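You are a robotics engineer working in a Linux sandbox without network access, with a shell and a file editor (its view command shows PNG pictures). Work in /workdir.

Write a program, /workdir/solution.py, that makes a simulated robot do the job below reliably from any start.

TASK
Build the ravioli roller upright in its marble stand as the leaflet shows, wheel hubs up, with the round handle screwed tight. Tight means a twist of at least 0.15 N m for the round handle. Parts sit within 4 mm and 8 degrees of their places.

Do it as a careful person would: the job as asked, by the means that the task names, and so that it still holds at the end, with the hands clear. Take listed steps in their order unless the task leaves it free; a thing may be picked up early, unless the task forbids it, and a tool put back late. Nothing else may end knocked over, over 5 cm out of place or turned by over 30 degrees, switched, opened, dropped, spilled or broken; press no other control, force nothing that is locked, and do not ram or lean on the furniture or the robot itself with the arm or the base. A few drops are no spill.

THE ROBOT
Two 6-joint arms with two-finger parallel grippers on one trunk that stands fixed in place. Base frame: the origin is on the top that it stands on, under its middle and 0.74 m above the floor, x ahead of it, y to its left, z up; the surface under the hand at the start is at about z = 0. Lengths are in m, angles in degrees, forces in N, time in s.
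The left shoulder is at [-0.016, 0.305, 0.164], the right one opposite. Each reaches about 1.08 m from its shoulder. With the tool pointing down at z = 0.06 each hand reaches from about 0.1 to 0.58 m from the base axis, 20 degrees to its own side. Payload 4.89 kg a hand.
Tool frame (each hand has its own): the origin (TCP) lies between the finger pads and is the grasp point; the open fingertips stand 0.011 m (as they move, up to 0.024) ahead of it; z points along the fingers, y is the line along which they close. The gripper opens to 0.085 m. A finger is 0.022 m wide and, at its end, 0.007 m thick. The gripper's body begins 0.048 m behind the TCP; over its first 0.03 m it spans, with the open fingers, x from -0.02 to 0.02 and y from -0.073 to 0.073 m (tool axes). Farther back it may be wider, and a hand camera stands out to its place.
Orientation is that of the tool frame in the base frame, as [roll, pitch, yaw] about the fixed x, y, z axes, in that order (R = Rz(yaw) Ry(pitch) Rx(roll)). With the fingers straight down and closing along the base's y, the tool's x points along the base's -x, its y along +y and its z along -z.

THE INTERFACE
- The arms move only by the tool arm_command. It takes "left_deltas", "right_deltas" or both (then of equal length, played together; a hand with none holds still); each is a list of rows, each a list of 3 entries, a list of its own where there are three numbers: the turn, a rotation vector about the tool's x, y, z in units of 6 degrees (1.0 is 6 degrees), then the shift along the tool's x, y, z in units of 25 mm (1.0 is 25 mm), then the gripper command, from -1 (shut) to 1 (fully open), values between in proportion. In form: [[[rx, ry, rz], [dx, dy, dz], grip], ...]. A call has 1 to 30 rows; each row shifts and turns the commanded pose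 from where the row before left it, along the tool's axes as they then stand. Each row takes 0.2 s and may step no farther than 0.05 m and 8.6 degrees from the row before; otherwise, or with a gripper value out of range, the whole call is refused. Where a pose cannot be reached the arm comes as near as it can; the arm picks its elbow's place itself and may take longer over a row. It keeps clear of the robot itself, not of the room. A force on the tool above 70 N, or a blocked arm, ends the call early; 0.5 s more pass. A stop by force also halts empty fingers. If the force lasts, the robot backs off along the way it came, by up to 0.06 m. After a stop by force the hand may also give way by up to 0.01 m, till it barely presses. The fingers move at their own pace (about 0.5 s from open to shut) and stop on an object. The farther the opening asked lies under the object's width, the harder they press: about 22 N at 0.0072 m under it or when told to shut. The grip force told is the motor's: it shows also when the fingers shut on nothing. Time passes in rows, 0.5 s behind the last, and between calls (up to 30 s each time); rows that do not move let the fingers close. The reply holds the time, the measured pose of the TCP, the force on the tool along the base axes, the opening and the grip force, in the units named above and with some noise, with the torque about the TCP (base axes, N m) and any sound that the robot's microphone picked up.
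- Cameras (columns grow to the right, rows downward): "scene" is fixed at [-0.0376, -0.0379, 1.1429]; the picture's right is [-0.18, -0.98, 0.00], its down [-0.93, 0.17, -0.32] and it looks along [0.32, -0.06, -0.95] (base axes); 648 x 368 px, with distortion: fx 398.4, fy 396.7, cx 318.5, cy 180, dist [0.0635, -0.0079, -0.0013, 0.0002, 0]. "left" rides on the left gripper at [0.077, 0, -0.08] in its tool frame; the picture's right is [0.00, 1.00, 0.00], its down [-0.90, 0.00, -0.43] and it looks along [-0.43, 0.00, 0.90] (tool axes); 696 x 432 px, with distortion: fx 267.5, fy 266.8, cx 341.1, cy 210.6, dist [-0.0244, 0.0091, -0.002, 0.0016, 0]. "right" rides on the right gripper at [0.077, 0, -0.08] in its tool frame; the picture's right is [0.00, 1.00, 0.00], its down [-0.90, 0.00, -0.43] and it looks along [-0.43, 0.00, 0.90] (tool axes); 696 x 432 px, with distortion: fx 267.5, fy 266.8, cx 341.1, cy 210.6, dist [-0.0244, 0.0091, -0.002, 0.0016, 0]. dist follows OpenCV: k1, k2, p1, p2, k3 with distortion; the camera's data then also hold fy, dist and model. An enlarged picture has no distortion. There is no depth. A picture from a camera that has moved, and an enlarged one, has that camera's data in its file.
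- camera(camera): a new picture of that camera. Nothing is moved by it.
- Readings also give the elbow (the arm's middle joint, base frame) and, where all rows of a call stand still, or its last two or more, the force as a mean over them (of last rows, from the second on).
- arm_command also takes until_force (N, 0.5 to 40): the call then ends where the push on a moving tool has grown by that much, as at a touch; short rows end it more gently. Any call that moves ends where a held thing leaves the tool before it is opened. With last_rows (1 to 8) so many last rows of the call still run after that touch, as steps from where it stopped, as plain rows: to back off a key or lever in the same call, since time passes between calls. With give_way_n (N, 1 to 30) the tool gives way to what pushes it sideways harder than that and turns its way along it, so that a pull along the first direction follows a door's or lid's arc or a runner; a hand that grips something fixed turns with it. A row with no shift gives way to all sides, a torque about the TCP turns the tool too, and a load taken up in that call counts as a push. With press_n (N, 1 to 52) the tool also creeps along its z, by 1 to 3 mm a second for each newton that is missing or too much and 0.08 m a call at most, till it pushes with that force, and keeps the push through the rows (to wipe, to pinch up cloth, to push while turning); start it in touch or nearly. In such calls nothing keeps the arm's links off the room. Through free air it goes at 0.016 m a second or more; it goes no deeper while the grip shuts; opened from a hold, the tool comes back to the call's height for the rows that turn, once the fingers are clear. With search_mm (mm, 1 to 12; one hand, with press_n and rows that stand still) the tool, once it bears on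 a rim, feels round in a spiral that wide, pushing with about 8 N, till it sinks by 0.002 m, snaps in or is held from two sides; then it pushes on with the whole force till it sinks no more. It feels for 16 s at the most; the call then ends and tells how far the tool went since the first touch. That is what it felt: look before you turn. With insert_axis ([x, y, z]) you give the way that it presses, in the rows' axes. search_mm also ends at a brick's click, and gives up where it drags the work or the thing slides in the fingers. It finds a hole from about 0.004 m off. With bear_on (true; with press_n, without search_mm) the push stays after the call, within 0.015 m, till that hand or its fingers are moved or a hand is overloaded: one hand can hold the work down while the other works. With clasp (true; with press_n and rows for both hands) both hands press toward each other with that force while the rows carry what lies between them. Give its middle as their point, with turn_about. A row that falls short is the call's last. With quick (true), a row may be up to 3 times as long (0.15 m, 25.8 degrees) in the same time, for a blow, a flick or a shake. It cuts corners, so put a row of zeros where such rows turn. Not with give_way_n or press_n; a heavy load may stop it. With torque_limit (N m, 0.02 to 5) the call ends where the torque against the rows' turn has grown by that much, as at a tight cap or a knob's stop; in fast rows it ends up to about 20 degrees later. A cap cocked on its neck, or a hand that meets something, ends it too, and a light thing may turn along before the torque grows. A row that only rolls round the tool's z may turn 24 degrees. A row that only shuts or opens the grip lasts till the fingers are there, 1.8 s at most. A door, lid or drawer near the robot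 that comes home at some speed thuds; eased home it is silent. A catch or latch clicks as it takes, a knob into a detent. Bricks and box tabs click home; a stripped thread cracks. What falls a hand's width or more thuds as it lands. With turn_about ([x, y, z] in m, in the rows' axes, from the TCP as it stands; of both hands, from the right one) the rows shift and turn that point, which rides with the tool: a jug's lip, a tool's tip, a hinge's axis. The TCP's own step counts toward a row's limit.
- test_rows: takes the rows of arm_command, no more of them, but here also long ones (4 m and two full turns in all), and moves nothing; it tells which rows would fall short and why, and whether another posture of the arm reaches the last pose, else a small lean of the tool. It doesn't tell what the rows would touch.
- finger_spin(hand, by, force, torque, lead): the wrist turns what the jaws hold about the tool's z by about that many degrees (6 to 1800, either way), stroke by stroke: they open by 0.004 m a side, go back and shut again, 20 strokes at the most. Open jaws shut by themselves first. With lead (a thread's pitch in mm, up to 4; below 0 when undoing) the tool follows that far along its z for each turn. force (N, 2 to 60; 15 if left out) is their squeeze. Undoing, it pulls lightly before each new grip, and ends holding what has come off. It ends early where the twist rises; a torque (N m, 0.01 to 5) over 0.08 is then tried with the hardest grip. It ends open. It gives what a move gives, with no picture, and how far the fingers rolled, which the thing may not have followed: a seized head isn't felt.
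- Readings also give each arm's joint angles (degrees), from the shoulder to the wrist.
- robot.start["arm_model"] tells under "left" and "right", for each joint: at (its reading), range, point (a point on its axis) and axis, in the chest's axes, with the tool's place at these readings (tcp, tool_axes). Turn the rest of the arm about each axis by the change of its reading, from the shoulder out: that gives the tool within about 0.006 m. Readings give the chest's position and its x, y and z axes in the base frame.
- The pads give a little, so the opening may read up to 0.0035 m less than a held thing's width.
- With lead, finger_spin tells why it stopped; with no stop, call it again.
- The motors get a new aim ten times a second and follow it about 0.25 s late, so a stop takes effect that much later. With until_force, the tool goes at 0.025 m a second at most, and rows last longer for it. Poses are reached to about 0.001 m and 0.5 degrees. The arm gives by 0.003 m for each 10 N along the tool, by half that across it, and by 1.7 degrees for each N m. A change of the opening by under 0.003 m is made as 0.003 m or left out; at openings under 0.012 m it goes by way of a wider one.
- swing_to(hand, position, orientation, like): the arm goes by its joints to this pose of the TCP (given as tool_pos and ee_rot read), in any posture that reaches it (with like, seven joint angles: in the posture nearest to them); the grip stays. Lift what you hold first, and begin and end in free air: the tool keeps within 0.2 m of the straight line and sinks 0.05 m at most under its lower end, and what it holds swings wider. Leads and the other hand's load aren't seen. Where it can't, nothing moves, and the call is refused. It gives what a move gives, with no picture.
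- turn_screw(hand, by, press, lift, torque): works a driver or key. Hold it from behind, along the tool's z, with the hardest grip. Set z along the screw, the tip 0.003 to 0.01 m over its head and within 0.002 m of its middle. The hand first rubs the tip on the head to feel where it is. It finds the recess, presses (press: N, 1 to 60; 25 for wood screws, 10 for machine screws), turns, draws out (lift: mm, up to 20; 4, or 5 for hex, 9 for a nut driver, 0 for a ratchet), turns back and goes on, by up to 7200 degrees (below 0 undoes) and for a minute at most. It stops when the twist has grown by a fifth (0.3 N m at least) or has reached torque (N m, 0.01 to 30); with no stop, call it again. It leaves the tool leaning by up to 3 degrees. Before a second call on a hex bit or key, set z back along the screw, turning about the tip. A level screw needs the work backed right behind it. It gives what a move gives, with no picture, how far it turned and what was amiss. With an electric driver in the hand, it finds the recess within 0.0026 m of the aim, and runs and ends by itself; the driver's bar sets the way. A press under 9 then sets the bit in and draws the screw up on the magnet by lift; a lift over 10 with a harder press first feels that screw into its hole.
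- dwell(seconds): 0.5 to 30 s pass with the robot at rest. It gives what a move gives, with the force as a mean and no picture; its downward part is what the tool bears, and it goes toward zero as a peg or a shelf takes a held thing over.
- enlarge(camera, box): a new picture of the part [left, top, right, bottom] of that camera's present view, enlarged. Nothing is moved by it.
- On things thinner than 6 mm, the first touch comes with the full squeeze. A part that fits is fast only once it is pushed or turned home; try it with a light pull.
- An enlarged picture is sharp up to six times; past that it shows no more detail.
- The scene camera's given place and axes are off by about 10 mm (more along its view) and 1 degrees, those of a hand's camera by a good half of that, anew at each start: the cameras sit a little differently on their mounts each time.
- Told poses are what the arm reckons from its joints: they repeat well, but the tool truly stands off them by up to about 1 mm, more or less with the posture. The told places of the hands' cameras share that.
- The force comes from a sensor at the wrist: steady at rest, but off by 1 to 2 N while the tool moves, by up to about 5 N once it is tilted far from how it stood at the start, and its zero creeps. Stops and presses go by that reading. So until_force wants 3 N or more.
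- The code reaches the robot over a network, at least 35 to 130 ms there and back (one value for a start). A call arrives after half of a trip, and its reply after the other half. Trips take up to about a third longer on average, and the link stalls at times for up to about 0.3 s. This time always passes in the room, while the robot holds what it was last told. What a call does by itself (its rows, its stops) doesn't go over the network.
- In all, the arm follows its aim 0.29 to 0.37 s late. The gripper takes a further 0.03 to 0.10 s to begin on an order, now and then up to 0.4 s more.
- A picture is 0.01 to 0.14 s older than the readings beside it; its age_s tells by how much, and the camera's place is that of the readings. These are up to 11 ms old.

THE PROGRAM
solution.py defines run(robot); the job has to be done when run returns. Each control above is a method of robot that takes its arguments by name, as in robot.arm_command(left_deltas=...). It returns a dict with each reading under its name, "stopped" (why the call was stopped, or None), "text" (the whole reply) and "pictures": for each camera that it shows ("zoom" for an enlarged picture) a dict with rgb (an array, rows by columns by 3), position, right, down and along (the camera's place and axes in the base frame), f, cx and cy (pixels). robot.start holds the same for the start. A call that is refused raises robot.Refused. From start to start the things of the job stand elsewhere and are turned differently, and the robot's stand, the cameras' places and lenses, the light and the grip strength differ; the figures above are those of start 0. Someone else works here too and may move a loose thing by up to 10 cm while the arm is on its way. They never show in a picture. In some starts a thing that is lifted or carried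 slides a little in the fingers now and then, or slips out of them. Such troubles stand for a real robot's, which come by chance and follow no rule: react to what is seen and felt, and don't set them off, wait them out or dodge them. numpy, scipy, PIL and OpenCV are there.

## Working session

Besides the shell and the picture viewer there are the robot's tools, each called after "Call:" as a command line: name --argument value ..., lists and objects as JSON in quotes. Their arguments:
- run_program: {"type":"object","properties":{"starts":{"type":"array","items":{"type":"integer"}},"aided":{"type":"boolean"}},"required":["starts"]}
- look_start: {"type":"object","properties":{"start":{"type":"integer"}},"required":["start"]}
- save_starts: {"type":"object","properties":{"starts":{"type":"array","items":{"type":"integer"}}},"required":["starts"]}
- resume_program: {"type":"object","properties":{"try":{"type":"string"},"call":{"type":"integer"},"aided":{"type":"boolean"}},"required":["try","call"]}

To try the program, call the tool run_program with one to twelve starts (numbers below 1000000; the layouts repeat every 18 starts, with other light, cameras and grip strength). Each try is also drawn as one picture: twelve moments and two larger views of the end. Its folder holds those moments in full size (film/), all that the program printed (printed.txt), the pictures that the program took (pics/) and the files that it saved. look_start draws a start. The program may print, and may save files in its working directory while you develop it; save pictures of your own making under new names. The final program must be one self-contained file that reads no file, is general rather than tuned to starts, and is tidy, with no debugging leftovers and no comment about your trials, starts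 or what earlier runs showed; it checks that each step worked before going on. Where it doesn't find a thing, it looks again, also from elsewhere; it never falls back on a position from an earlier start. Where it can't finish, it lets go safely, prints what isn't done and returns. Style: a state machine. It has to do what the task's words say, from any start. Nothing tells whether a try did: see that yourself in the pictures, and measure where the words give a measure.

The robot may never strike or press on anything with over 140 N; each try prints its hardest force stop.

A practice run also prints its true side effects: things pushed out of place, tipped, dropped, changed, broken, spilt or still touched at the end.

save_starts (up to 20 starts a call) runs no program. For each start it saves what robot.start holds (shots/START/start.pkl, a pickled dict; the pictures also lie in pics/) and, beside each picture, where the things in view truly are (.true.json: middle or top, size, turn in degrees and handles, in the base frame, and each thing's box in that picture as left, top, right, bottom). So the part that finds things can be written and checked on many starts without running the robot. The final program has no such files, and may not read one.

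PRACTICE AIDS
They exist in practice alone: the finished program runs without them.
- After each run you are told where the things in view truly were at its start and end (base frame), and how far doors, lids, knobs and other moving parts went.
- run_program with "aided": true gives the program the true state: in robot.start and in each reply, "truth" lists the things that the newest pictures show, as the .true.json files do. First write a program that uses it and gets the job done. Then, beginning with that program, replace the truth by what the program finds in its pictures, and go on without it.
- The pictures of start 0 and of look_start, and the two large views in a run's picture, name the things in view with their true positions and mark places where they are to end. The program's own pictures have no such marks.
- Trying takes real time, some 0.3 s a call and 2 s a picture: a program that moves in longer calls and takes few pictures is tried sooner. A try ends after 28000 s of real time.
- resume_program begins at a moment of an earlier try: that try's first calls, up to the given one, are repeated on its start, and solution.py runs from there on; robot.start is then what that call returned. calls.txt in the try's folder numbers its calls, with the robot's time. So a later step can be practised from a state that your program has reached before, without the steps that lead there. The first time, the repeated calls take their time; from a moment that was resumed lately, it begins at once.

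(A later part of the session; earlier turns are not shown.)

Call:
run_program --starts '[213,206,212,214,215,216,217,218,219,220,221,222]' --aided true

```text
start 213: the program ran to its end; ended at 832 s after 515 calls; force stops 0; side effects: none; picture: runs/038_start213/film.png
truly, at the start (base frame, m): marble stand middle [0.245, 0.0, 0.032], turned -90.0 degrees; axle middle [0.4, -0.12, 0.023], turned 83.0 degrees; fluted wheel middle [0.104, 0.119, 0.007], turned 65.0 degrees; long spacer middle [0.136, -0.03, 0.015], turned 63.0 degrees; fluted wheel middle [0.157, 0.237, 0.019], turned -117.0 degrees; short spacer middle [0.211, -0.119, 0.02], turned 68.0 degrees; fluted wheel middle [0.341, 0.158, 0.019], turned 46.0 degrees; short spacer middle [0.354, -0.011, 0.02], turned -85.0 degrees; fluted wheel middle [0.28, 0.254, 0.019], turned -39.0 degrees; long spacer middle [0.35, -0.165, 0.027], turned 60.0 degrees; fluted wheel middle [0.421, 0.067, 0.019], turned 34.0 degrees; round handle middle [0.167, -0.214, 0.025], turned 59.0 degrees; ravioli roller leaflet middle [0.577, 0.246, 0.133], turned -90.0 degrees; green t-shirt middle [0.583, -0.141, 0.032], its own corners (two of the hem, then the upper outer ends) [[0.504, -0.145, 0.001], [0.576, -0.137, 0.001], [0.632, -0.239, 0.001], [0.528, -0.064, 0.001]], the middle of its top edge [0.667, -0.163, 0.005], 21% lying open
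truly, at the end (base frame, m): marble stand middle [0.245, 0.0, 0.032], turned -90.0 degrees; axle middle [0.245, 0.0, 0.144], turned 180.0 degrees; fluted wheel middle [0.245, 0.0, 0.203], turned 55.0 degrees; long spacer middle [0.246, 0.0, 0.225], turned 84.0 degrees; fluted wheel middle [0.245, 0.0, 0.145], turned -45.0 degrees; fluted wheel middle [0.246, 0.0, 0.174], turned 27.0 degrees; fluted wheel middle [0.246, 0.0, 0.102], turned -85.0 degrees; fluted wheel middle [0.245, 0.0, 0.246], turned 74.0 degrees; round handle middle [0.245, 0.0, 0.289], turned 99.0 degrees
Setback: the tip of the rod is not where it was
Setback: the left arm did not get where it was sent (stopped in row 14 (left hand): the held thing left the tool; the commanded pose is now the measured one)
Setback: the tip of the rod is not where it was
Setback: the fluted wheel did not go in
The roller is built and tight.

start 206: the program ran to its end; ended at 835 s after 543 calls; force stops 0; side effects: none; picture: runs/038_start206/film.png
truly, at the start (base frame, m): marble stand middle [0.295, 0.05, 0.032], turned -90.0 degrees; axle middle [0.45, -0.07, 0.023], turned 84.0 degrees; long spacer middle [0.168, -0.134, 0.015], turned 9.0 degrees; fluted wheel middle [0.223, 0.269, 0.019], turned -73.0 degrees; short spacer middle [0.211, -0.081, 0.02], turned -37.0 degrees; fluted wheel middle [0.311, 0.179, 0.019], turned 65.0 degrees; short spacer middle [0.287, -0.094, 0.02], turned -173.0 degrees; fluted wheel middle [0.419, 0.305, 0.019], turned -132.0 degrees; long spacer middle [0.499, -0.109, 0.027], turned 103.0 degrees; fluted wheel middle [0.462, 0.207, 0.019], turned -67.0 degrees; round handle middle [0.404, -0.199, 0.025], turned -124.0 degrees; green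 t-shirt middle [0.633, -0.091, 0.032], its own corners (two of the hem, then the upper outer ends) [[0.554, -0.095, 0.001], [0.626, -0.087, 0.001], [0.682, -0.189, 0.001], [0.578, -0.014, 0.001]], the middle of its top edge [0.717, -0.113, 0.005], 21% lying open; ravioli roller leaflet middle [0.625, 0.272, 0.133], turned -88.0 degrees; red tea towel middle [0.46, -0.473, 0.02], its own corners [[0.569, -0.397, 0.001], [0.516, -0.496, 0.001], [0.513, -0.508, 0.013], [0.373, -0.435, 0.006]], 22% lying open; ravioli roller board middle [0.355, 0.05, 0.012], turned -90.0 degrees
truly, at the end (base frame, m): marble stand middle [0.295, 0.05, 0.032], turned -90.0 degrees; axle middle [0.296, 0.05, 0.144], turned -180.0 degrees; fluted wheel middle [0.295, 0.05, 0.203], turned -138.0 degrees; long spacer middle [0.296, 0.05, 0.124], turned 19.0 degrees; fluted wheel middle [0.295, 0.049, 0.102], turned -32.0 degrees; short spacer middle [0.296, 0.05, 0.189], turned -41.0 degrees; fluted wheel middle [0.295, 0.05, 0.145], turned 75.0 degrees; short spacer middle [0.296, 0.05, 0.16], turned -178.0 degrees; fluted wheel middle [0.296, 0.049, 0.174], turned -159.0 degrees; long spacer middle [0.295, 0.05, 0.225], turned 164.0 degrees; fluted wheel middle [0.295, 0.05, 0.246], turned -16.0 degrees; round handle middle [0.296, 0.05, 0.289], turned 163.0 degrees
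Setback: the right arm did not get where it was sent (stopped in row 5 (right hand): the held thing left the tool; the commanded pose is now the measured one)
Setback: the right arm did not get where it was sent (stopped in row 9 (right hand): the held thing left the tool; the commanded pose is now the measured one)
Setback: the left arm did not get where it was sent (stopped in row 5 (left hand): the held thing left the tool; the commanded pose is now the measured one)
The roller is built and tight.

start 212: the program ran to its end; ended at 783 s after 485 calls; force stops 0; side effects: none; picture: runs/038_start212/film.png
truly, at the start (base frame, m): marble stand middle [0.195, -0.05, 0.032], turned -90.0 degrees; axle middle [0.35, -0.17, 0.023], turned 83.0 degrees; long spacer middle [0.061, -0.217, 0.015], turned 129.0 degrees; short spacer middle [0.119, -0.217, 0.02], turned 115.0 degrees; fluted wheel middle [0.22, 0.179, 0.019], turned 118.0 degrees; short spacer middle [0.397, -0.014, 0.02], turned -8.0 degrees; fluted wheel middle [0.334, 0.181, 0.019], turned -80.0 degrees; long spacer middle [0.245, -0.262, 0.027], turned 77.0 degrees; fluted wheel middle [0.359, 0.093, 0.019], turned 122.0 degrees; round handle middle [0.153, -0.293, 0.025], turned 69.0 degrees; green t-shirt middle [0.533, -0.19, 0.032], its own corners (two of the hem, then the upper outer ends) [[0.454, -0.195, 0.001], [0.526, -0.186, 0.001], [0.582, -0.289, 0.001], [0.478, -0.114, 0.001]], the middle of its top edge [0.617, -0.213, 0.005], 21% lying open; ravioli roller leaflet middle [0.53, 0.2, 0.133], turned -90.0 degrees; ravioli roller board middle [0.255, -0.05, 0.012], turned -90.0 degrees; red tea towel middle [0.36, -0.573, 0.02], its own corners [[0.469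, -0.497, 0.001], [0.417, -0.596, 0.001], [0.413, -0.608, 0.013], [0.274, -0.535, 0.006]], 22% lying open
truly, at the end (base frame, m): marble stand middle [0.195, -0.05, 0.032], turned -90.0 degrees; axle middle [0.196, -0.05, 0.144], turned -179.0 degrees; fluted wheel middle [0.196, -0.05, 0.174], turned 114.0 degrees; long spacer middle [0.196, -0.05, 0.225], turned 108.0 degrees; fluted wheel middle [0.196, -0.05, 0.246], turned -109.0 degrees; fluted wheel middle [0.196, -0.05, 0.102], turned 166.0 degrees; short spacer middle [0.196, -0.05, 0.189], turned -87.0 degrees; fluted wheel middle [0.196, -0.05, 0.145], turned 11.0 degrees; long spacer middle [0.196, -0.051, 0.124], turned 29.0 degrees; fluted wheel middle [0.195, -0.05, 0.203], turned 153.0 degrees; round handle middle [0.196, -0.05, 0.289], turned 100.0 degrees
The roller is built and tight.

start 214: the program ran to its end; ended at 800 s after 473 calls; force stops 0; side effects: none; picture: runs/038_start214/film.png
truly, at the start (base frame, m): marble stand middle [0.316, 0.057, 0.032], turned 117.0 degrees; axle middle [0.45, -0.12, 0.023], turned 86.0 degrees; fluted wheel middle [0.143, 0.18, 0.007], turned -15.0 degrees; long spacer middle [0.283, -0.091, 0.027], turned 92.0 degrees; fluted wheel middle [0.255, 0.211, 0.019], turned -73.0 degrees; short spacer middle [0.181, -0.062, 0.012], turned 84.0 degrees; fluted wheel middle [0.445, 0.209, 0.019], turned -179.0 degrees; short spacer middle [0.328, -0.069, 0.02], turned 18.0 degrees; fluted wheel middle [0.33, 0.254, 0.019], turned -39.0 degrees; long spacer middle [0.379, -0.136, 0.027], turned 92.0 degrees; fluted wheel middle [0.461, 0.099, 0.019], turned -172.0 degrees; round handle middle [0.338, -0.233, 0.025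], turned 176.0 degrees; green t-shirt middle [0.633, -0.141, 0.032], its own corners (two of the hem, then the upper outer ends) [[0.554, -0.145, 0.001], [0.626, -0.137, 0.001], [0.682, -0.239, 0.001], [0.578, -0.064, 0.001]], the middle of its top edge [0.717, -0.163, 0.005], 21% lying open; ravioli roller leaflet middle [0.622, 0.214, 0.133], turned -91.0 degrees; ravioli roller board middle [0.355, 0.0, 0.012], turned -90.0 degrees
truly, at the end (base frame, m): marble stand middle [0.316, 0.057, 0.032], turned 117.0 degrees; axle middle [0.316, 0.057, 0.144], turned -153.0 degrees; fluted wheel middle [0.316, 0.058, 0.102], turned -42.0 degrees; long spacer middle [0.316, 0.057, 0.225], turned 46.0 degrees; fluted wheel middle [0.316, 0.057, 0.174], turned -55.0 degrees; short spacer middle [0.316, 0.057, 0.189], turned -32.0 degrees; fluted wheel middle [0.316, 0.057, 0.203], turned 149.0 degrees; short spacer middle [0.315, 0.058, 0.16], turned 8.0 degrees; fluted wheel middle [0.316, 0.058, 0.145], turned -8.0 degrees; long spacer middle [0.316, 0.058, 0.124], turned 70.0 degrees; fluted wheel middle [0.316, 0.057, 0.246], turned -164.0 degrees; round handle middle [0.316, 0.057, 0.29], turned 7.0 degrees
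Setback: the long spacer is not where it was
The roller is built and tight.

start 215: the program ran to its end; ended at 733 s after 460 calls; force stops 0; side effects: none; picture: runs/038_start215/film.png
truly, at the start (base frame, m): marble stand middle [0.195, -0.05, 0.032], turned -90.0 degrees; axle middle [0.35, -0.17, 0.023], turned 83.0 degrees; fluted wheel middle [0.133, 0.108, 0.019], turned 127.0 degrees; long spacer middle [0.123, -0.168, 0.027], turned -118.0 degrees; fluted wheel middle [0.13, 0.198, 0.019], turned 68.0 degrees; short spacer middle [0.077, -0.113, 0.008], turned -60.0 degrees; fluted wheel middle [0.231, 0.118, 0.019], turned -56.0 degrees; short spacer middle [0.279, -0.25, 0.02], turned -152.0 degrees; fluted wheel middle [0.357, 0.187, 0.019], turned -89.0 degrees; long spacer middle [0.261, -0.163, 0.027], turned -112.0 degrees; fluted wheel middle [0.313, 0.031, 0.019], turned -180.0 degrees; round handle middle [0.29, -0.304, 0.025], turned -117.0 degrees; ravioli roller leaflet middle [0.525, 0.199, 0.133], turned -91.0 degrees; red tea towel middle [0.36, -0.573, 0.02], its own corners [[0.469, -0.497, 0.001], [0.417, -0.596, 0.001], [0.413, -0.608, 0.013], [0.274, -0.535, 0.006]], 22% lying open; green t-shirt middle [0.533, -0.19, 0.032], its own corners (two of the hem, then the upper outer ends) [[0.454, -0.195, 0.001], [0.526, -0.186, 0.001], [0.582, -0.289, 0.001], [0.478, -0.114, 0.001]], the middle of its top edge [0.617, -0.213, 0.005], 21% lying open
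truly, at the end (base frame, m): marble stand middle [0.195, -0.05, 0.032], turned -90.0 degrees; axle middle [0.195, -0.05, 0.144], turned 180.0 degrees; fluted wheel middle [0.195, -0.05, 0.174], turned 137.0 degrees; long spacer middle [0.195, -0.05, 0.225], turned -127.0 degrees; fluted wheel middle [0.195, -0.051, 0.102], turned 121.0 degrees; fluted wheel middle [0.195, -0.05, 0.145], turned -16.0 degrees; fluted wheel middle [0.195, -0.05, 0.203], turned -29.0 degrees; fluted wheel middle [0.195, -0.05, 0.246], turned -170.0 degrees; round handle middle [0.195, -0.05, 0.289], turned 81.0 degrees
The roller is built and tight.

start 216: the program ran to its end; ended at 852 s after 518 calls; force stops 0; side effects: none; picture: runs/038_start216/film.png
truly, at the start (base frame, m): marble stand middle [0.245, -0.1, 0.032], turned -90.0 degrees; axle middle [0.4, -0.22, 0.023], turned 83.0 degrees; short spacer middle [0.184, -0.217, 0.02], turned -36.0 degrees; fluted wheel middle [0.281, 0.068, 0.019], turned -56.0 degrees; short spacer middle [0.445, -0.077, 0.02], turned -111.0 degrees; fluted wheel middle [0.386, 0.148, 0.019], turned 70.0 degrees; long spacer middle [0.439, -0.159, 0.027], turned 17.0 degrees; fluted wheel middle [0.406, 0.051, 0.019], turned 107.0 degrees; round handle middle [0.186, -0.355, 0.025], turned 95.0 degrees; red tea towel middle [0.41, -0.623, 0.02], its own corners [[0.519, -0.547, 0.001], [0.467, -0.646, 0.001], [0.463, -0.658, 0.013], [0.324, -0.585, 0.006]], 22% lying open; ravioli roller leaflet middle [0.573, 0.179, 0.133], turned -92.0 degrees; green t-shirt middle [0.583, -0.24, 0.032], its own corners (two of the hem, then the upper outer ends) [[0.504, -0.245, 0.001], [0.576, -0.236, 0.001], [0.632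, -0.339, 0.001], [0.528, -0.164, 0.001]], the middle of its top edge [0.667, -0.263, 0.005], 21% lying open; ravioli roller board middle [0.305, -0.1, 0.012], turned -90.0 degrees
truly, at the end (base frame, m): marble stand middle [0.245, -0.1, 0.032], turned -90.0 degrees; axle middle [0.246, -0.1, 0.144], turned -179.0 degrees; fluted wheel middle [0.246, -0.1, 0.246], turned 38.0 degrees; long spacer middle [0.245, -0.1, 0.225], turned -48.0 degrees; fluted wheel middle [0.246, -0.1, 0.203], turned 40.0 degrees; fluted wheel middle [0.245, -0.101, 0.102], turned -23.0 degrees; short spacer middle [0.246, -0.1, 0.189], turned 152.0 degrees; fluted wheel middle [0.245, -0.101, 0.145], turned 22.0 degrees; long spacer middle [0.246, -0.1, 0.124], turned -72.0 degrees; fluted wheel middle [0.245, -0.1, 0.174], turned 169.0 degrees; round handle middle [0.246, -0.1, 0.289], turned -79.0 degrees
The roller is built and tight.

start 217: the program ran to its end; ended at 764 s after 448 calls; force stops 0; side effects: none; picture: runs/038_start217/film.png
truly, at the start (base frame, m): marble stand middle [0.295, 0.05, 0.032], turned -90.0 degrees; axle middle [0.45, -0.07, 0.023], turned 83.0 degrees; fluted wheel middle [0.201, 0.192, 0.017], turned -75.0 degrees; long spacer middle [0.222, -0.082, 0.027], turned -16.0 degrees; fluted wheel middle [0.235, 0.307, 0.019], turned 32.0 degrees; short spacer middle [0.187, -0.031, 0.008], turned 179.0 degrees; fluted wheel middle [0.331, 0.218, 0.019], turned -56.0 degrees; short spacer middle [0.514, -0.098, 0.012], turned -90.0 degrees; fluted wheel middle [0.33, 0.304, 0.019], turned -39.0 degrees; long spacer middle [0.29, -0.177, 0.027], turned 151.0 degrees; fluted wheel middle [0.437, 0.239, 0.019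], turned -70.0 degrees; round handle middle [0.36, -0.205, 0.047], turned -90.0 degrees; ravioli roller leaflet middle [0.63, 0.3, 0.133], turned -90.0 degrees; green t-shirt middle [0.633, -0.091, 0.032], its own corners (two of the hem, then the upper outer ends) [[0.554, -0.095, 0.001], [0.626, -0.087, 0.001], [0.682, -0.189, 0.001], [0.578, -0.014, 0.001]], the middle of its top edge [0.717, -0.113, 0.005], 21% lying open; red tea towel middle [0.46, -0.473, 0.02], its own corners [[0.569, -0.397, 0.001], [0.516, -0.496, 0.001], [0.513, -0.508, 0.013], [0.373, -0.435, 0.006]], 22% lying open; ravioli roller board middle [0.355, 0.05, 0.012], turned -90.0 degrees
truly, at the end (base frame, m): marble stand middle [0.295, 0.05, 0.032], turned -90.0 degrees; axle middle [0.295, 0.05, 0.144], turned 180.0 degrees; fluted wheel middle [0.295, 0.049, 0.246], turned -31.0 degrees; long spacer middle [0.295, 0.05, 0.124], turned -15.0 degrees; fluted wheel middle [0.295, 0.05, 0.102], turned 90.0 degrees; short spacer middle [0.295, 0.05, 0.16], turned 171.0 degrees; fluted wheel middle [0.295, 0.05, 0.174], turned -36.0 degrees; short spacer middle [0.295, 0.049, 0.189], turned -131.0 degrees; fluted wheel middle [0.295, 0.049, 0.145], turned -18.0 degrees; long spacer middle [0.295, 0.05, 0.225], turned 83.0 degrees; fluted wheel middle [0.295, 0.049, 0.203], turned -49.0 degrees; round handle middle [0.295, 0.05, 0.29], turned -44.0 degrees
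Setback: the short spacer is not where it was
The roller is built and tight.

start 218: the program ran to its end; ended at 759 s after 459 calls; force stops 0; side effects: none; picture: runs/038_start218/film.png
truly, at the start (base frame, m): marble stand middle [0.27, 0.021, 0.032], turned 74.0 degrees; axle middle [0.406, -0.119, 0.023], turned 84.0 degrees; fluted wheel middle [0.15, -0.168, 0.015], turned 119.0 degrees; long spacer middle [0.115, -0.026, 0.015], turned 36.0 degrees; fluted wheel middle [0.16, 0.238, 0.017], turned 86.0 degrees; short spacer middle [0.126, -0.087, 0.008], turned -77.0 degrees; fluted wheel middle [0.388, 0.162, 0.019], turned -134.0 degrees; short spacer middle [0.314, -0.109, 0.02], turned 69.0 degrees; fluted wheel middle [0.292, 0.257, 0.019], turned -40.0 degrees; long spacer middle [0.359, -0.104, 0.027], turned -16.0 degrees; fluted wheel middle [0.413, 0.06, 0.019], turned -17.0 degrees; round handle middle [0.25, -0.242, 0.025], turned 37.0 degrees; green t-shirt middle [0.583, -0.141, 0.032], its own corners (two of the hem, then the upper outer ends) [[0.504, -0.145, 0.001], [0.576, -0.137, 0.001], [0.632, -0.239, 0.001], [0.528, -0.064, 0.001]], the middle of its top edge [0.667, -0.163, 0.005], 21% lying open; ravioli roller leaflet middle [0.58, 0.25, 0.133], turned -90.0 degrees; ravioli roller board middle [0.313, 0.003, 0.012], turned -91.0 degrees; red tea towel middle [0.41, -0.523, 0.02], its own corners [[0.519, -0.447, 0.001], [0.466, -0.546, 0.001], [0.463, -0.558, 0.013], [0.323, -0.485, 0.006]], 22% lying open
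truly, at the end (base frame, m): marble stand middle [0.27, 0.021, 0.032], turned 74.0 degrees; fluted wheel middle [0.271, 0.021, 0.203], turned 91.0 degrees; long spacer middle [0.271, 0.021, 0.225], turned 38.0 degrees; fluted wheel middle [0.271, 0.021, 0.246], turned 120.0 degrees; fluted wheel middle [0.271, 0.021, 0.145], turned -175.0 degrees; fluted wheel middle [0.271, 0.022, 0.102], turned -10.0 degrees; fluted wheel middle [0.271, 0.021, 0.174], turned 19.0 degrees; round handle middle [0.271, 0.021, 0.29], turned 109.0 degrees
The roller is built and tight.

start 219: the program ran to its end; ended at 882 s after 533 calls; force stops 0; side effects: none; picture: runs/038_start219/film.png
truly, at the start (base frame, m): marble stand middle [0.245, 0.0, 0.032], turned -90.0 degrees; axle middle [0.4, -0.12, 0.023], turned 83.0 degrees; fluted wheel middle [0.126, -0.084, 0.007], turned 98.0 degrees; long spacer middle [0.12, 0.073, 0.015], turned -177.0 degrees; fluted wheel middle [0.152, 0.215, 0.018], turned -19.0 degrees; short spacer middle [0.178, -0.167, 0.02], turned -32.0 degrees; fluted wheel middle [0.304, 0.152, 0.019], turned -146.0 degrees; short spacer middle [0.446, 0.079, 0.02], turned -59.0 degrees; fluted wheel middle [0.28, 0.254, 0.019], turned -39.0 degrees; long spacer middle [0.375, 0.103, 0.027], turned -162.0 degrees; fluted wheel middle [0.406, 0.197, 0.019], turned -75.0 degrees; round handle middle [0.225, -0.225, 0.025], turned 87.0 degrees; ravioli roller leaflet middle [0.58, 0.25, 0.133], turned -90.0 degrees; green t-shirt middle [0.583, -0.141, 0.032], its own corners (two of the hem, then the upper outer ends) [[0.504, -0.145, 0.001], [0.576, -0.137, 0.001], [0.632, -0.239, 0.001], [0.528, -0.064, 0.001]], the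 middle of its top edge [0.667, -0.163, 0.005], 21% lying open; ravioli roller board middle [0.305, 0.0, 0.012], turned -90.0 degrees
truly, at the end (base frame, m): marble stand middle [0.245, 0.0, 0.032], turned -90.0 degrees; axle middle [0.245, 0.0, 0.144], turned -179.0 degrees; fluted wheel middle [0.245, 0.0, 0.174], turned 105.0 degrees; long spacer middle [0.245, 0.0, 0.225], turned 171.0 degrees; fluted wheel middle [0.245, 0.0, 0.246], turned 10.0 degrees; short spacer middle [0.245, 0.0, 0.16], turned -72.0 degrees; fluted wheel middle [0.245, -0.001, 0.145], turned -126.0 degrees; short spacer middle [0.244, 0.0, 0.189], turned -140.0 degrees; fluted wheel middle [0.245, 0.0, 0.102], turned -3.0 degrees; long spacer middle [0.245, 0.0, 0.124], turned -152.0 degrees; fluted wheel middle [0.245, 0.0, 0.203], turned -29.0 degrees; round handle middle [0.245, 0.0, 0.289], turned -97.0 degrees
Setback: the left arm did not get where it was sent (stopped in row 5 (left hand): the held thing left the tool; the commanded pose is now the measured one)
Setback: the left arm did not get where it was sent (stopped in row 6 (left hand): the held thing left the tool; the commanded pose is now the measured one)
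Setback: the left arm did not get where it was sent (stopped in row 6 (left hand): the held thing left the tool; the commanded pose is now the measured one)
The roller is built and tight.

start 220: the program ran to its end; ended at 781 s after 475 calls; force stops 0; side effects: none; picture: runs/038_start220/film.png
truly, at the start (base frame, m): marble stand middle [0.327, 0.023, 0.032], turned 70.0 degrees; axle middle [0.45, -0.07, 0.023], turned 87.0 degrees; long spacer middle [0.189, 0.039, 0.015], turned -72.0 degrees; fluted wheel middle [0.235, 0.296, 0.019], turned 176.0 degrees; short spacer middle [0.183, -0.049, 0.008], turned 137.0 degrees; fluted wheel middle [0.37, 0.218, 0.019], turned 164.0 degrees; short spacer middle [0.321, 0.146, 0.02], turned -175.0 degrees; fluted wheel middle [0.388, 0.303, 0.019], turned 167.0 degrees; long spacer middle [0.298, -0.13, 0.027], turned 149.0 degrees; fluted wheel middle [0.456, 0.201, 0.019], turned 117.0 degrees; round handle middle [0.356, -0.189, 0.025], turned 60.0 degrees; ravioli roller leaflet middle [0.63, 0.3, 0.133], turned -90.0 degrees; green t-shirt middle [0.633, -0.091, 0.032], its own corners (two of the hem, then the upper outer ends) [[0.554, -0.095, 0.001], [0.626, -0.087, 0.001], [0.682, -0.189, 0.001], [0.578, -0.014, 0.001]], the middle of its top edge [0.717, -0.113, 0.005], 21% lying open; red tea towel middle [0.46, -0.473, 0.02], its own corners [[0.569, -0.397, 0.001], [0.516, -0.496, 0.001], [0.513, -0.508, 0.013], [0.373, -0.435, 0.006]], 22% lying open; ravioli roller board middle [0.355, 0.05, 0.012], turned -90.0 degrees
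truly, at the end (base frame, m): marble stand middle [0.327, 0.023, 0.032], turned 70.0 degrees; axle middle [0.327, 0.023, 0.144], turned 160.0 degrees; fluted wheel middle [0.328, 0.023, 0.174], turned -63.0 degrees; long spacer middle [0.327, 0.023, 0.225], turned -59.0 degrees; fluted wheel middle [0.328, 0.023, 0.102], turned -124.0 degrees; short spacer middle [0.327, 0.023, 0.189], turned 127.0 degrees; fluted wheel middle [0.327, 0.024, 0.203], turned 140.0 degrees; short spacer middle [0.327, 0.024, 0.16], turned -164.0 degrees; fluted wheel middle [0.328, 0.023, 0.145], turned 157.0 degrees; long spacer middle [0.327, 0.024, 0.124], turned -169.0 degrees; fluted wheel middle [0.328, 0.023, 0.246], turned 160.0 degrees; round handle middle [0.328, 0.023, 0.289], turned 12.0 degrees
Setback: the fluted wheel is not where it was
Setback: the short spacer did not go in
The roller is built and tight.

start 221: the program ran to its end; ended at 713 s after 443 calls; force stops 0; side effects: none; picture: runs/038_start221/film.png
truly, at the start (base frame, m): marble stand middle [0.295, 0.1, 0.032], turned -90.0 degrees; axle middle [0.45, -0.02, 0.023], turned 83.0 degrees; fluted wheel middle [0.11, 0.193, 0.007], turned 49.0 degrees; long spacer middle [0.192, 0.151, 0.015], turned -41.0 degrees; short spacer middle [0.215, -0.078, 0.02], turned 25.0 degrees; fluted wheel middle [0.306, 0.216, 0.019], turned -79.0 degrees; short spacer middle [0.373, -0.106, 0.02], turned -48.0 degrees; fluted wheel middle [0.287, 0.354, 0.019], turned -91.0 degrees; long spacer middle [0.348, -0.057, 0.027], turned -77.0 degrees; fluted wheel middle [0.427, 0.227, 0.019], turned -158.0 degrees; round handle middle [0.239, -0.125, 0.025], turned 85.0 degrees;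 green t-shirt middle [0.633, -0.041, 0.032], its own corners (two of the hem, then the upper outer ends) [[0.554, -0.045, 0.001], [0.626, -0.037, 0.001], [0.682, -0.139, 0.001], [0.578, 0.036, 0.001]], the middle of its top edge [0.717, -0.063, 0.005], 21% lying open; ravioli roller leaflet middle [0.618, 0.361, 0.133], turned -90.0 degrees; ravioli roller board middle [0.355, 0.1, 0.012], turned -90.0 degrees
truly, at the end (base frame, m): marble stand middle [0.295, 0.1, 0.032], turned -90.0 degrees; axle middle [0.295, 0.1, 0.144], turned -179.0 degrees; fluted wheel middle [0.295, 0.1, 0.203], turned 5.0 degrees; long spacer middle [0.295, 0.1, 0.225], turned -80.0 degrees; fluted wheel middle [0.295, 0.1, 0.246], turned -31.0 degrees; short spacer middle [0.295, 0.1, 0.189], turned 37.0 degrees; fluted wheel middle [0.295, 0.1, 0.145], turned -79.0 degrees; short spacer middle [0.295, 0.099, 0.16], turned -66.0 degrees; fluted wheel middle [0.295, 0.099, 0.102], turned -78.0 degrees; long spacer middle [0.295, 0.1, 0.124], turned -59.0 degrees; fluted wheel middle [0.295, 0.1, 0.174], turned -126.0 degrees; round handle middle [0.295, 0.1, 0.289], turned 40.0 degrees
The roller is built and tight.

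start 222: the program ran to its end; ended at 791 s after 459 calls; force stops 0; side effects: none; picture: runs/038_start222/film.png
truly, at the start (base frame, m): marble stand middle [0.295, -0.1, 0.032], turned -90.0 degrees; axle middle [0.45, -0.22, 0.023], turned 83.0 degrees; fluted wheel middle [0.255, 0.025, 0.019], turned -90.0 degrees; fluted wheel middle [0.217, 0.133, 0.019], turned 64.0 degrees; short spacer middle [0.188, -0.121, 0.008], turned -103.0 degrees; fluted wheel middle [0.433, 0.002, 0.019], turned -140.0 degrees; short spacer middle [0.352, -0.273, 0.02], turned -115.0 degrees; fluted wheel middle [0.33, 0.154, 0.019], turned -39.0 degrees; long spacer middle [0.398, -0.32, 0.027], turned 177.0 degrees; fluted wheel middle [0.464, 0.12, 0.019], turned -123.0 degrees; round handle middle [0.317, -0.351, 0.025], turned -166.0 degrees; ravioli roller leaflet middle [0.631, 0.187, 0.133], turned -90.0 degrees; green t-shirt middle [0.633, -0.24, 0.032], its own corners (two of the hem, then the upper outer ends) [[0.554, -0.245, 0.001], [0.626, -0.236, 0.001], [0.682, -0.339, 0.001], [0.578, -0.164, 0.001]], the middle of its top edge [0.717, -0.263, 0.005], 21% lying open; red tea towel middle [0.46, -0.623, 0.02], its own corners [[0.569, -0.547, 0.001], [0.517, -0.646, 0.001], [0.513, -0.658, 0.013], [0.374, -0.585, 0.006]], 22% lying open; ravioli roller board middle [0.355, -0.1, 0.012], turned -90.0 degrees
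truly, at the end (base frame, m): marble stand middle [0.295, -0.1, 0.032], turned -90.0 degrees; axle middle [0.295, -0.1, 0.144], turned -179.0 degrees; fluted wheel middle [0.295, -0.1, 0.174], turned -98.0 degrees; long spacer middle [0.295, -0.1, 0.225], turned 59.0 degrees; fluted wheel middle [0.295, -0.1, 0.102], turned 123.0 degrees; short spacer middle [0.295, -0.1, 0.189], turned 168.0 degrees; fluted wheel middle [0.296, -0.1, 0.203], turned -87.0 degrees; fluted wheel middle [0.295, -0.1, 0.145], turned -8.0 degrees; long spacer middle [0.295, -0.1, 0.124], turned 159.0 degrees; fluted wheel middle [0.295, -0.1, 0.246], turned -24.0 degrees; round handle middle [0.295, -0.1, 0.29], turned -37.0 degrees
The roller is built and tight.
```

```bash
cd /workdir && cat tools/brief.py && python3 tools/brief.py runs/038_* 2>&1 | cut -c1-260 | head -120
```

```text
# short account of logged runs: brief.py runs/0NN_*
import sys,re,os
for d in sys.argv[1:]:
    L=open(d+'/log.txt').read().split('\n'); ev=[]; st=''
    for l in L:
        if l.startswith('=='): st=l[3:]
        elif '!!' in l and 'test drop' not in l or 'None' in l and 'locate' in l: ev.append('   [%s] %s'%(st,l.strip().replace('arm did not get where it was sent','').replace('!! ','')[:90]))
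    C=open(d+'/calls.log').read().split('\n')
    snd=[c.split()[0]+':'+c[c.index("['"):][2:-2].replace('heard: ','') for c in C if "['" in c]
    F=[(max(abs(float(x)) for x in re.search(r'F \[(.*?)\]',c).group(1).split(',')),c.split()[0]) for c in C if ' F [' in c]
    print(os.path.basename(d),L[-2][:20],'set_downs',sum(l.startswith('== set_down') for l in L),'maxF',max(F),'sounds',snd)
    for e in ev[:30]: print(e)
038_start206 end t=835 set_downs 3 maxF (3.8, '434.4') sounds []
   [grasp t=293 rec=29 built=4] Setback the right  (stopped in row 5 (right hand): the held thing left the tool; the comma
   [set_down t=574 rec=56 built=10] Setback the right  (stopped in row 9 (right hand): the held thing left the tool; the comma
   [grasp t=627 rec=61 built=10] Setback the left  (stopped in row 5 (left hand): the held thing left the tool; the command
038_start212 end t=784 set_downs 2 maxF (3.9, '276.4') sounds []
038_start213 end t=832 set_downs 1 maxF (6.5, '541.3') sounds ['198.6:thud']
   [thread t=190 rec=20 built=1] locate_tip None
   [find_stand t=195 rec=22 built=1] Setback the left  (stopped in row 14 (left hand): the held thing left the tool; the comman
   [thread t=232 rec=26 built=1] locate_tip None
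   [thread t=355 rec=39 built=3] Setback the fluted wheel did not go in
038_start214 end t=800 set_downs 2 maxF (6.3, '161.4') sounds []
   [approach t=508 rec=47 built=8] Setback the long spacer is not where it was
038_start215 end t=733 set_downs 1 maxF (2.8, '566.7') sounds []
038_start216 end t=852 set_downs 3 maxF (5.1, '509.4') sounds []
038_start217 end t=764 set_downs 0 maxF (3.6, '357.8') sounds []
   [approach t=307 rec=29 built=4] Setback the short spacer is not where it was
038_start218 end t=758 set_downs 1 maxF (5.0, '519.4') sounds []
038_start219 end t=882 set_downs 1 maxF (3.7, '601.6') sounds ['414.8:thud', '710.4:thud']
   [grasp t=359 rec=34 built=5] Setback the left  (stopped in row 5 (left hand): the held thing left the tool; the command
   [thread t=413 rec=39 built=5] Setback the left  (stopped in row 6 (left hand): the held thing left the tool; the command
   [thread t=708 rec=64 built=10] Setback the left  (stopped in row 6 (left hand): the held thing left the tool; the command
038_start220 end t=781 set_downs 1 maxF (5.5, '341.9') sounds []
   [approach t=345 rec=32 built=5] Setback the fluted wheel is not where it was
   [thread t=430 rec=40 built=6] Setback the short spacer did not go in
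038_start221 end t=713 set_downs 1 maxF (2.8, '171.7') sounds []
038_start222 end t=791 set_downs 1 maxF (2.8, '574.6') sounds []
```

```bash
cd /workdir && cat exp/e10.py; cat exp/dev.py; cat tools/tips.py; ls runs/038_start213 runs/038_start213/rec | head -100
```

```text
# ======== logged run
LOGF=[None]
def log(*a):
    if LOGF[0] is None: LOGF[0]=open('log.txt','w')
    print(*a,file=LOGF[0],flush=True)
_print=print
def fmt(v,k=1): return np.round(np.asarray(v,float)/MM,k).tolist()
HOOK=[lambda robot: Job(robot)]
def revive(robot,folder,built=None):
    import glob
    for h in HANDS+('scene',):
        if h not in robot.start['pictures']: robot.start['pictures'][h]=robot.camera(camera=h)['pictures'][h]
    job=Job(robot); folder='/workdir/runs/'+folder
    for f in sorted(glob.glob(folder+'/rec/*scene.pk')):
        sc=unplain(pickle.load(open(f,'rb')))
        if built is None or len(sc.built)<=built: job.scene.__dict__.update(sc.__dict__)
    for f in sorted(glob.glob(folder+'/rec/*identify.pkl')):
        v=replay(f)[0][0]; m=v.tool.inverse()@v.camera
        arm=min(job.arms,key=lambda a:abs(a.lens['f']*a.lens['rgb'].shape[1]*0+0)+min(np.linalg.norm(s.pose.p-arm_base(a.hand)) +k for k,s in enumerate(v.screens) if k==10))
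        arm.mount,arm.white,arm.calibrated=m,v.white,True
    return job
def run(robot):
    for n in ('identify','fit_wheel','fit_held','locate_tip','locate_on_rod','locate_board','locate_stand'): recorded(n)
    tap(robot); os.makedirs('rec',exist_ok=True)
    job=HOOK[0](robot); rd=job.arm.readings
    def wrap(name):
        f=getattr(job,name)
        def g():
            t=time.process_time()
            log('== %s t=%.0f rec=%d built=%d'%(name,rd['time_s'],NLOG[0],len(job.scene.built)))
            try: r=f()
            except Exception as e:
                log('   !!',type(e).__name__,e); raise
            finally:
                if time.process_time()-t>8: log('   cpu %.0f'%(time.process_time()-t))
            if name=='survey':
                for p in job.scene.loose: log('   ',fmt(p.middle,0),true_of(p) if TRUTH else p.kind)
                log('    clutter',[fmt(c.pose.p,0) for c in job.scene.clutter])
            if name in('choose','approach') and r in (State.APPROACH,State.GRASP):
                p=job.pick; log('   ',p.arm.hand,true_of(p.part) if TRUTH and name=='approach' else p.part.kind,fmt(p.part.middle,0),'lean',p.grip.lean,'cost %.1f'%p.cost,'spot',job.spot and fmt(job.spot.target.p,0))
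            if name=='choose': pickle.dump(plain(job.scene),open('rec/%03d_scene.pk'%NLOG[0],'wb'))
            return r
        setattr(job,name,g)
    for s in State:
        if s is not State.END: wrap(s.name.lower())
    feel=Arm.feel
    def feel2(self,goal,*a):
        r=feel(self,goal,*a); log('    feel z %.1f left %s F %s open %.1f %s'%(self.pose.p[2]/MM,fmt(self.pose.p-goal.p),self.reading('wrist_force').round(0).tolist(),self.opening/MM,(r or '')[:30])); return r
    Arm.feel=feel2
    follow=Arm.follow
    def follow2(self,poses):
        q0=self.joints
        try: follow(self,poses)
        except Setback:
            log('    follow: from',q0.tolist(),'at',self.joints.tolist(),'aim',inverse(self.hand,poses[-1:]).round(1).tolist(),'gap',self.pose.gap(poses[-1]),len(poses),'other',self.other.joints.tolist(),self.readings['text'][:400].replace('\n',' | '))
            pickle.dump(plain(dict(poses=poses,q0=q0,q=self.joints,hand=self.hand,text=self.readings['text'])),open('rec/%03d_follow_%d.pk'%(NLOG[0],rd['time_s']),'wb')); raise
    Arm.follow=follow2
    mh=globals()['measure_held']
    def mh2(arm):
        old=arm.in_hand; r=mh(arm); d=arm.in_hand.apply([0,0,arm.held.shape.height/2])-old.apply([0,0,arm.held.shape.height/2])
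        log('    held moved',fmt(d),'turn',np.degrees(turn_of(arm.in_hand.R@old.R.T)).round(1).tolist(),true_of(Part(arm.held.kind,arm.pose@arm.in_hand)) if TRUTH else '')
        return r
    globals()['measure_held']=mh2
    call=Arm.call; CL=open('calls.log','w')
    def call2(self,control,**k):
        r=call(self,control,**k)
        T=[t for t in r.get('truth') or [] if t['name']=='marble stand']
        print('%.1f'%r['time_s'],self.hand,control,len(k.get(self.hand+'_deltas',())),'p',fmt(self.pose.p),'F',self.reading('wrist_force').round(1).tolist(),'T',self.reading('wrist_torque').round(2).tolist(),'open %.1f'%(self.opening/MM),'grip',self.reading('finger_force'),r['stopped'] or '',[x for x in r['text'].split('\n') if 'sound' in x or 'heard' in x or 'thud' in x] or '',file=CL,flush=True)
        if control=='finger_spin': log('    spin',r.get('fingers rolled'),r['stopped'],'z %.1f'%(self.pose.p[2]/MM))
        return r
    Arm.call=call2
    for n in ('locate_tip','locate_on_rod'):
        def w(f,n=n):
            def g(v,x):
                r=f(v,x)
                log('   ',n,None if r is None else fmt(r-x) if n=='locate_tip' else fmt(r.p-x.pose.p)); return r
            return g
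        globals()[n]=w(globals()[n])
    job.run()
    log('end t=%.0f'%rd['time_s'])


# ======== development helpers
import pickle, time, os, copyreg, sys
KIND={s.name:k for k,s in SHAPES.items()}
def _view_state(self):
    d={k:v for k,v in self.__dict__.items() if k not in ('smoothed','colours','rgb')}; d['png']=cv2.imencode('.png',self.rgb)[1]; return d
def _view_set(self,d):
    self.__dict__.update(d); self.rgb=cv2.imdecode(d['png'],1); self.smoothed={}
View.__getstate__=_view_state; View.__setstate__=_view_set
def plain(x):
    if isinstance(x,(Pose,Part,Solid,Scene)): return ('@',type(x).__name__,plain(x.__dict__))
    if isinstance(x,View): return ('@','View',plain(_view_state(x)))
    if isinstance(x,Shape): return ('@','Shape',x.name)
    if isinstance(x,dict): return {k:plain(v) for k,v in x.items()}
    if isinstance(x,(list,tuple)): return [plain(v) for v in x]
    return x
def unplain(x):
    if isinstance(x,tuple):
        if x[1]=='Shape': return SHAPES[KIND[x[2]]]
        o=object.__new__(globals()[x[1]]); d=unplain(x[2])
        if x[1]=='View': _view_set(o,d)
        else: o.__dict__.update(d)
        return o
    if isinstance(x,dict): return {k:unplain(v) for k,v in x.items()}
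    if isinstance(x,list): return [unplain(v) for v in x]
    return x
TRUTH=[]; NLOG=[0]
def recorded(name):
    f=globals()[name]
    def g(*a):
        before=plain(a); t=time.process_time(); r=f(*a); NLOG[0]+=1; os.makedirs('rec',exist_ok=True)
        pickle.dump(dict(args=before,result=plain(r),truth=list(TRUTH),cpu=time.process_time()-t),open(f'rec/{NLOG[0]:03d}_{name}.pkl','wb')); return r
    globals()[name]=g
def replay(fn):
    d=pickle.load(open(fn,'rb')); return unplain(d['args']),unplain(d['result']),d['truth']
def tap(robot):
    f=robot.enlarge
    def g(**k):
        r=f(**k); TRUTH[:]=r.get('truth') or []; return r
    robot.enlarge=g
def true_of(part,T=None):
    T=[t for t in (TRUTH if T is None else T) if t['name'] in KIND]
    c=part.pose.apply([0,0,part.shape.height/2])
    if not T: return 'no truth'
    t=min(T,key=lambda t:np.linalg.norm(np.array(t['centre'])-c)); tilt=angle_between(part.pose.z,UP)
    return '%s%s err %s tilt %.0f/%s'%(part.kind,'' if KIND[t['name']]==part.kind else ' WRONG '+t['name'],((c-t['centre'])/MM).round(1).tolist(),tilt,t['tilt'])
def draw(view,items,crop=None):
    im=np.ascontiguousarray(np.clip(view.rgb[:,:,::-1]*(170/view.white.max()),0,255).astype(np.uint8))
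    for fig,pose in items:
        for u,v in view.project(visible_edges(view,fig,pose)[0]): cv2.circle(im,(int(u*16),int(v*16)),16,(0,255,0),-1,cv2.LINE_AA,4)
    return im
def montage(ims,cols,scale,labels=None,out='/workdir/v/a.png'):
    h=max(i.shape[0] for i in ims); w=max(i.shape[1] for i in ims); W,H=int(w*scale),int(h*scale)
    M=np.zeros((H*-(-len(ims)//cols),W*cols,3),np.uint8)
    for k,i in enumerate(ims):
        i=cv2.resize(i,None,fx=scale,fy=scale,interpolation=cv2.INTER_AREA)[:H,:W].copy()
        if labels: cv2.putText(i,str(labels[k]),(2,11),0,.38,(0,255,255),1,cv2.LINE_AA)
        M[k//cols*H:k//cols*H+i.shape[0],k%cols*W:k%cols*W+i.shape[1]]=i
    cv2.imwrite(out,M)
def make(robot):
    for h in HANDS+('scene',):
        if h not in robot.start['pictures']: robot.start['pictures'][h]=robot.camera(camera=h)['pictures'][h]
    sc=Scene(robot.start['pictures']['scene']['position']); rd=dict(robot.start); A={h:Arm(robot,h,sc,rd) for h in HANDS}
    A['left'].other,A['right'].other=A['right'],A['left']
    return sc,A
def begin(A):
    for a in A.values():
        p=a.pose; a.straight(Pose([p.p[0],p.p[1],.40],p.R),.04); a.straight(Pose([min(p.p[0],.48),p.p[1],.40],p.R),.04)
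import sys,glob; sys.path.insert(0,'/workdir')
from solution import *
ims=[];labs=[]
for f in sys.argv[1:]:
    a,r,T=replay(f); view,guess=a; r=locate_tip(*a); ax=[t for t in T if t['name']=='axle']
    im=draw(view,[(TIP_FIGURE,Pose(r))] if r is not None else []); u=view.project(guess).astype(int); cv2.circle(im,(int(u[0]),int(u[1])),3,(0,0,255),-1)
    ims.append(im); labs.append(f.split('/')[1][9:]+' '+f.split('/')[-1][:3]+(' None' if r is None else ' %s %.2f'%(fmt(r-guess)[:2],edge_score([view],TIP_FIGURE,Pose(r)))))
montage(ims[:18],6,.42,labs)
runs/038_start213:
calls.log
calls.txt
film
film.png
log.txt
pics
printed.txt
rec
solution.py

runs/038_start213/rec:
001_locate_board.pkl
002_locate_stand.pkl
003_identify.pkl
004_identify.pkl
005_identify.pkl
006_identify.pkl
007_identify.pkl
008_identify.pkl
009_identify.pkl
010_identify.pkl
011_identify.pkl
012_identify.pkl
013_identify.pkl
014_identify.pkl
015_identify.pkl
015_scene.pk
016_identify.pkl
017_fit_held.pkl
018_locate_on_rod.pkl
018_scene.pk
019_identify.pkl
020_fit_wheel.pkl
021_fit_held.pkl
022_follow_198.pk
022_locate_tip.pkl
023_identify.pkl
024_identify.pkl
024_scene.pk
025_identify.pkl
026_fit_wheel.pkl
027_fit_held.pkl
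028_locate_tip.pkl
029_locate_board.pkl
030_locate_stand.pkl
031_locate_board.pkl
032_locate_stand.pkl
033_fit_held.pkl
034_locate_tip.pkl
034_scene.pk
035_identify.pkl
036_fit_held.pkl
037_locate_tip.pkl
037_scene.pk
038_identify.pkl
039_fit_wheel.pkl
040_fit_held.pkl
041_locate_tip.pkl
042_fit_held.pkl
043_fit_held.pkl
044_locate_tip.pkl
044_scene.pk
045_identify.pkl
046_fit_held.pkl
047_locate_tip.pkl
047_scene.pk
048_identify.pkl
049_fit_wheel.pkl
050_fit_held.pkl
051_locate_tip.pkl
051_scene.pk
052_identify.pkl
053_fit_held.pkl
054_locate_tip.pkl
054_scene.pk
055_identify.pkl
056_fit_wheel.pkl
057_fit_held.pkl
058_locate_tip.pkl
058_scene.pk
059_identify.pkl
060_fit_held.pkl
061_locate_tip.pkl
061_scene.pk
062_identify.pkl
063_fit_wheel.pkl
064_fit_held.pkl
065_fit_held.pkl
066_locate_tip.pkl
066_scene.pk
067_identify.pkl
068_fit_held.pkl
068_scene.pk
069_identify.pkl
070_fit_held.pkl
071_locate_tip.pkl
072_locate_on_rod.pkl
```

```bash
cd /workdir && python3 tools/tips.py runs/038_start213/rec/*locate_tip.pkl; sed -n 1,140p runs/038_start213/log.txt | cut -c1-200 | tail -105
```

```text
    feel z 40.4 left [-0.2, 0.2, 0.2] F [-1.0, 2.0, 2.0] open 31.7 
== thread t=190 rec=20 built=1
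    held moved [0.8, 0.1, 1.2] turn [-0.1, -1.0, -0.1] wheel err [0.6, 0.2, 0.5] tilt 1/1
    locate_tip None
== find_stand t=195 rec=22 built=1
    follow: from [30.8, 1.4, 97.7, 58.9, 51.6, 36.2] at [78.4, -41.0, 102.0, 60.0, 89.1, 59.1] aim [[80.0, -42.0, 102.0, 60.0, 90.0, 60.0]] gap (np.float64(0.009040171463367445), np.float64(1.50506121
   !! Setback the left arm did not get where it was sent (stopped in row 14 (left hand): the held thing left the tool; the commanded pose is now the measured one)
== recover t=199 rec=22 built=1
== survey t=200 rec=22 built=1
    [421.0, 67.0, 19.0] wheel err [0.4, 0.2, -0.5] tilt 0/0
    [105.0, 119.0, 7.0] wheel err [0.5, 0.3, -0.5] tilt 0/0
    [281.0, 254.0, 19.0] wheel err [0.7, -0.2, -0.5] tilt 0/0
    [341.0, 158.0, 19.0] wheel err [0.3, 0.2, -0.5] tilt 0/0
    [167.0, -214.0, 25.0] handle err [0.3, 0.4, -0.0] tilt 90/90
    [136.0, -30.0, 15.0] long err [0.4, 0.2, -0.0] tilt 0/0
    [354.0, -11.0, 20.0] short err [0.4, 0.2, -0.0] tilt 0/0
    [350.0, -165.0, 27.0] long err [0.4, 0.2, 0.0] tilt 0/0
    [211.0, -119.0, 20.0] short err [0.5, 0.2, -0.0] tilt 0/0
    [53.0, 184.0, 7.0] wheel err [-0.1, 0.8, -0.5] tilt 0/0
    clutter [[408.0, -198.0, 12.0], [392.0, -200.0, 12.0], [308.0, -251.0, 12.0]]
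== choose t=204 rec=24 built=1
    left wheel [281.0, 254.0, 19.0] lean 53 cost 0.3 spot None
== approach t=204 rec=24 built=1
    left wheel err [0.5, -0.3, -0.5] tilt 0/0 [281.0, 254.0, 19.0] lean 53 cost 0.3 spot None
== grasp t=219 rec=26 built=1
    feel z 41.3 left [-0.5, -0.1, 1.1] F [0.0, 3.0, 2.0] open 32.0 
== thread t=232 rec=26 built=1
    held moved [0.9, 0.2, 0.5] turn [-0.1, 0.4, -0.2] wheel err [-0.0, -0.3, 0.5] tilt 0/0
    locate_tip None
== find_stand t=239 rec=28 built=1
== thread t=251 rec=32 built=1
    held moved [0.0, 0.0, 0.0] turn [0.2, 0.2, 0.1] wheel err [0.1, -0.3, 0.2] tilt 1/1
    locate_tip [2.1, -1.6, 0.0]
    feel z 282.7 left [0.5, -0.9, -0.1] F [-0.0, 2.0, 1.0] open 18.9 
    feel z 276.1 left [0.4, -0.5, 157.3] F [-0.0, 1.0, 2.0] open 18.9 stopped in row 3 (left hand): 
    feel z 124.3 left [-0.2, -0.4, 5.5] F [-1.0, 2.0, 3.0] open 18.9 stopped in row 23 (left hand):
== choose t=280 rec=34 built=2
    right long [350.0, -165.0, 27.0] lean 53 cost 0.4 spot None
== approach t=280 rec=34 built=2
    right long err [0.2, 0.0, 0.0] tilt 0/0 [350.0, -165.0, 27.0] lean 53 cost 0.4 spot None
== grasp t=292 rec=35 built=2
    feel z 40.9 left [-0.1, -0.0, -0.1] F [-1.0, -6.0, -4.0] open 37.1 
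== thread t=306 rec=35 built=2
    held moved [0.3, -0.0, -0.3] turn [0.0, 0.1, -0.0] long err [0.6, 0.6, 0.1] tilt 0/0
    locate_tip [1.7, -1.3, 0.0]
    feel z 284.2 left [0.1, 0.5, 0.5] F [-2.0, -4.0, -4.0] open 24.3 
    feel z 276.7 left [0.1, 0.6, 144.0] F [-2.0, -4.0, -4.0] open 24.3 stopped in row 3 (right hand):
    feel z 137.7 left [-0.4, 0.6, 5.0] F [-1.0, -4.0, -3.0] open 24.3 stopped in row 21 (right hand)
== choose t=330 rec=37 built=3
    left wheel [53.0, 184.0, 7.0] lean 53 cost 0.4 spot None
== approach t=330 rec=37 built=3
    left wheel err [-0.2, -0.3, -0.5] tilt 0/0 [53.0, 183.0, 7.0] lean 53 cost 0.5 spot None
== grasp t=342 rec=39 built=3
    feel z 28.0 left [0.6, 0.1, -0.2] F [-0.0, 2.0, 2.0] open 32.0 
== thread t=355 rec=39 built=3
    held moved [-0.8, 0.1, -0.3] turn [0.0, 0.3, -0.1] wheel err [0.4, 0.0, 0.6] tilt 0/0
    locate_tip [0.1, -1.3, -0.0]
    feel z 292.6 left [-0.5, -0.6, 8.9] F [1.0, 3.0, 1.0] open 18.9 stopped in row 4 (left hand): 
   !! Setback the fluted wheel did not go in
== recover t=366 rec=41 built=3
== thread t=369 rec=41 built=3
    held moved [0.2, 0.1, 0.2] turn [0.2, -10.6, 0.1] wheel err [0.5, -0.0, 0.1] tilt 11/11
== thread t=371 rec=42 built=3
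    held moved [-0.2, -0.0, 0.2] turn [0.3, 0.3, 0.2] wheel err [0.3, 0.3, 0.1] tilt 0/3
    locate_tip [1.8, -1.7, 0.0]
    feel z 281.6 left [-0.3, 0.3, 0.3] F [1.0, 3.0, 3.0] open 18.9 
    feel z 164.7 left [-0.8, -0.7, 4.4] F [0.0, 4.0, 2.0] open 18.2 stopped in row 18 (left hand):
== choose t=388 rec=44 built=4
    right short [211.0, -119.0, 20.0] lean 53 cost 0.5 spot None
== approach t=388 rec=44 built=4
    right short err [0.5, 0.1, 0.0] tilt 0/0 [212.0, -119.0, 20.0] lean 53 cost 0.5 spot None
== grasp t=398 rec=45 built=4
    feel z 37.8 left [0.4, -0.0, -0.0] F [-3.0, 1.0, -2.0] open 37.8 
== thread t=411 rec=45 built=4
    held moved [0.4, 0.0, 0.0] turn [-0.0, 0.2, 0.0] short err [0.5, 0.1, 0.1] tilt 0/0
    locate_tip [2.1, -1.3, 0.0]
    feel z 280.2 left [0.4, -0.2, -0.3] F [-2.0, 0.0, -3.0] open 24.3 
    feel z 177.0 left [-0.1, -0.0, 4.5] F [-2.0, 0.0, -2.0] open 24.3 stopped in row 16 (right hand)
== choose t=430 rec=47 built=5
    left wheel [341.0, 158.0, 19.0] lean 53 cost 0.5 spot None
== approach t=430 rec=47 built=5
    left wheel err [0.2, 0.1, -0.5] tilt 0/0 [341.0, 158.0, 19.0] lean 53 cost 0.5 spot None
== grasp t=443 rec=49 built=5
    feel z 40.3 left [0.4, 0.1, 0.1] F [1.0, 2.0, 3.0] open 31.7 
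== thread t=456 rec=49 built=5
    held moved [-0.4, 0.1, -0.2] turn [0.1, -0.3, 0.0] wheel err [-0.2, 0.2, 0.3] tilt 0/0
    locate_tip [1.5, -1.8, 0.0]
    feel z 283.3 left [0.3, -0.1, 0.0] F [1.0, 2.0, 2.0] open 19.8 
    feel z 196.2 left [0.6, -0.0, 4.9] F [-0.0, 3.0, 2.0] open 19.5 stopped in row 14 (left hand):
== choose t=476 rec=51 built=6
    left short [354.0, -11.0, 20.0] lean 53 cost 0.6 spot None
== approach t=476 rec=51 built=6
    left short err [0.4, 0.0, -0.0] tilt 0/0 [354.0, -11.0, 20.0] lean 53 cost 0.6 spot None
== grasp t=481 rec=52 built=6
    feel z 37.5 left [0.2, 0.9, -0.3] F [-1.0, 1.0, 2.0] open 36.8 
== thread t=494 rec=52 built=6
    held moved [-0.5, 0.1, 0.6] turn [0.1, -0.3, 0.0] short err [0.5, 0.6, -0.3] tilt 0/0
    locate_tip [2.0, -1.6, 0.0]
    feel z 281.9 left [-0.3, -0.1, 0.4] F [-1.0, 1.0, 3.0] open 25.0 
    feel z 206.7 left [0.4, -0.2, 4.2] F [-1.0, 2.0, 3.0] open 25.0 stopped in row 12 (left hand):
== choose t=513 rec=54 built=7
    right wheel [105.0, 119.0, 7.0] lean 53 cost 0.6 spot None
== approach t=513 rec=54 built=7
    right wheel err [0.2, 0.5, -0.5] tilt 0/0 [104.0, 120.0, 7.0] lean 53 cost 0.6 spot None
== grasp t=526 rec=56 built=7
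```

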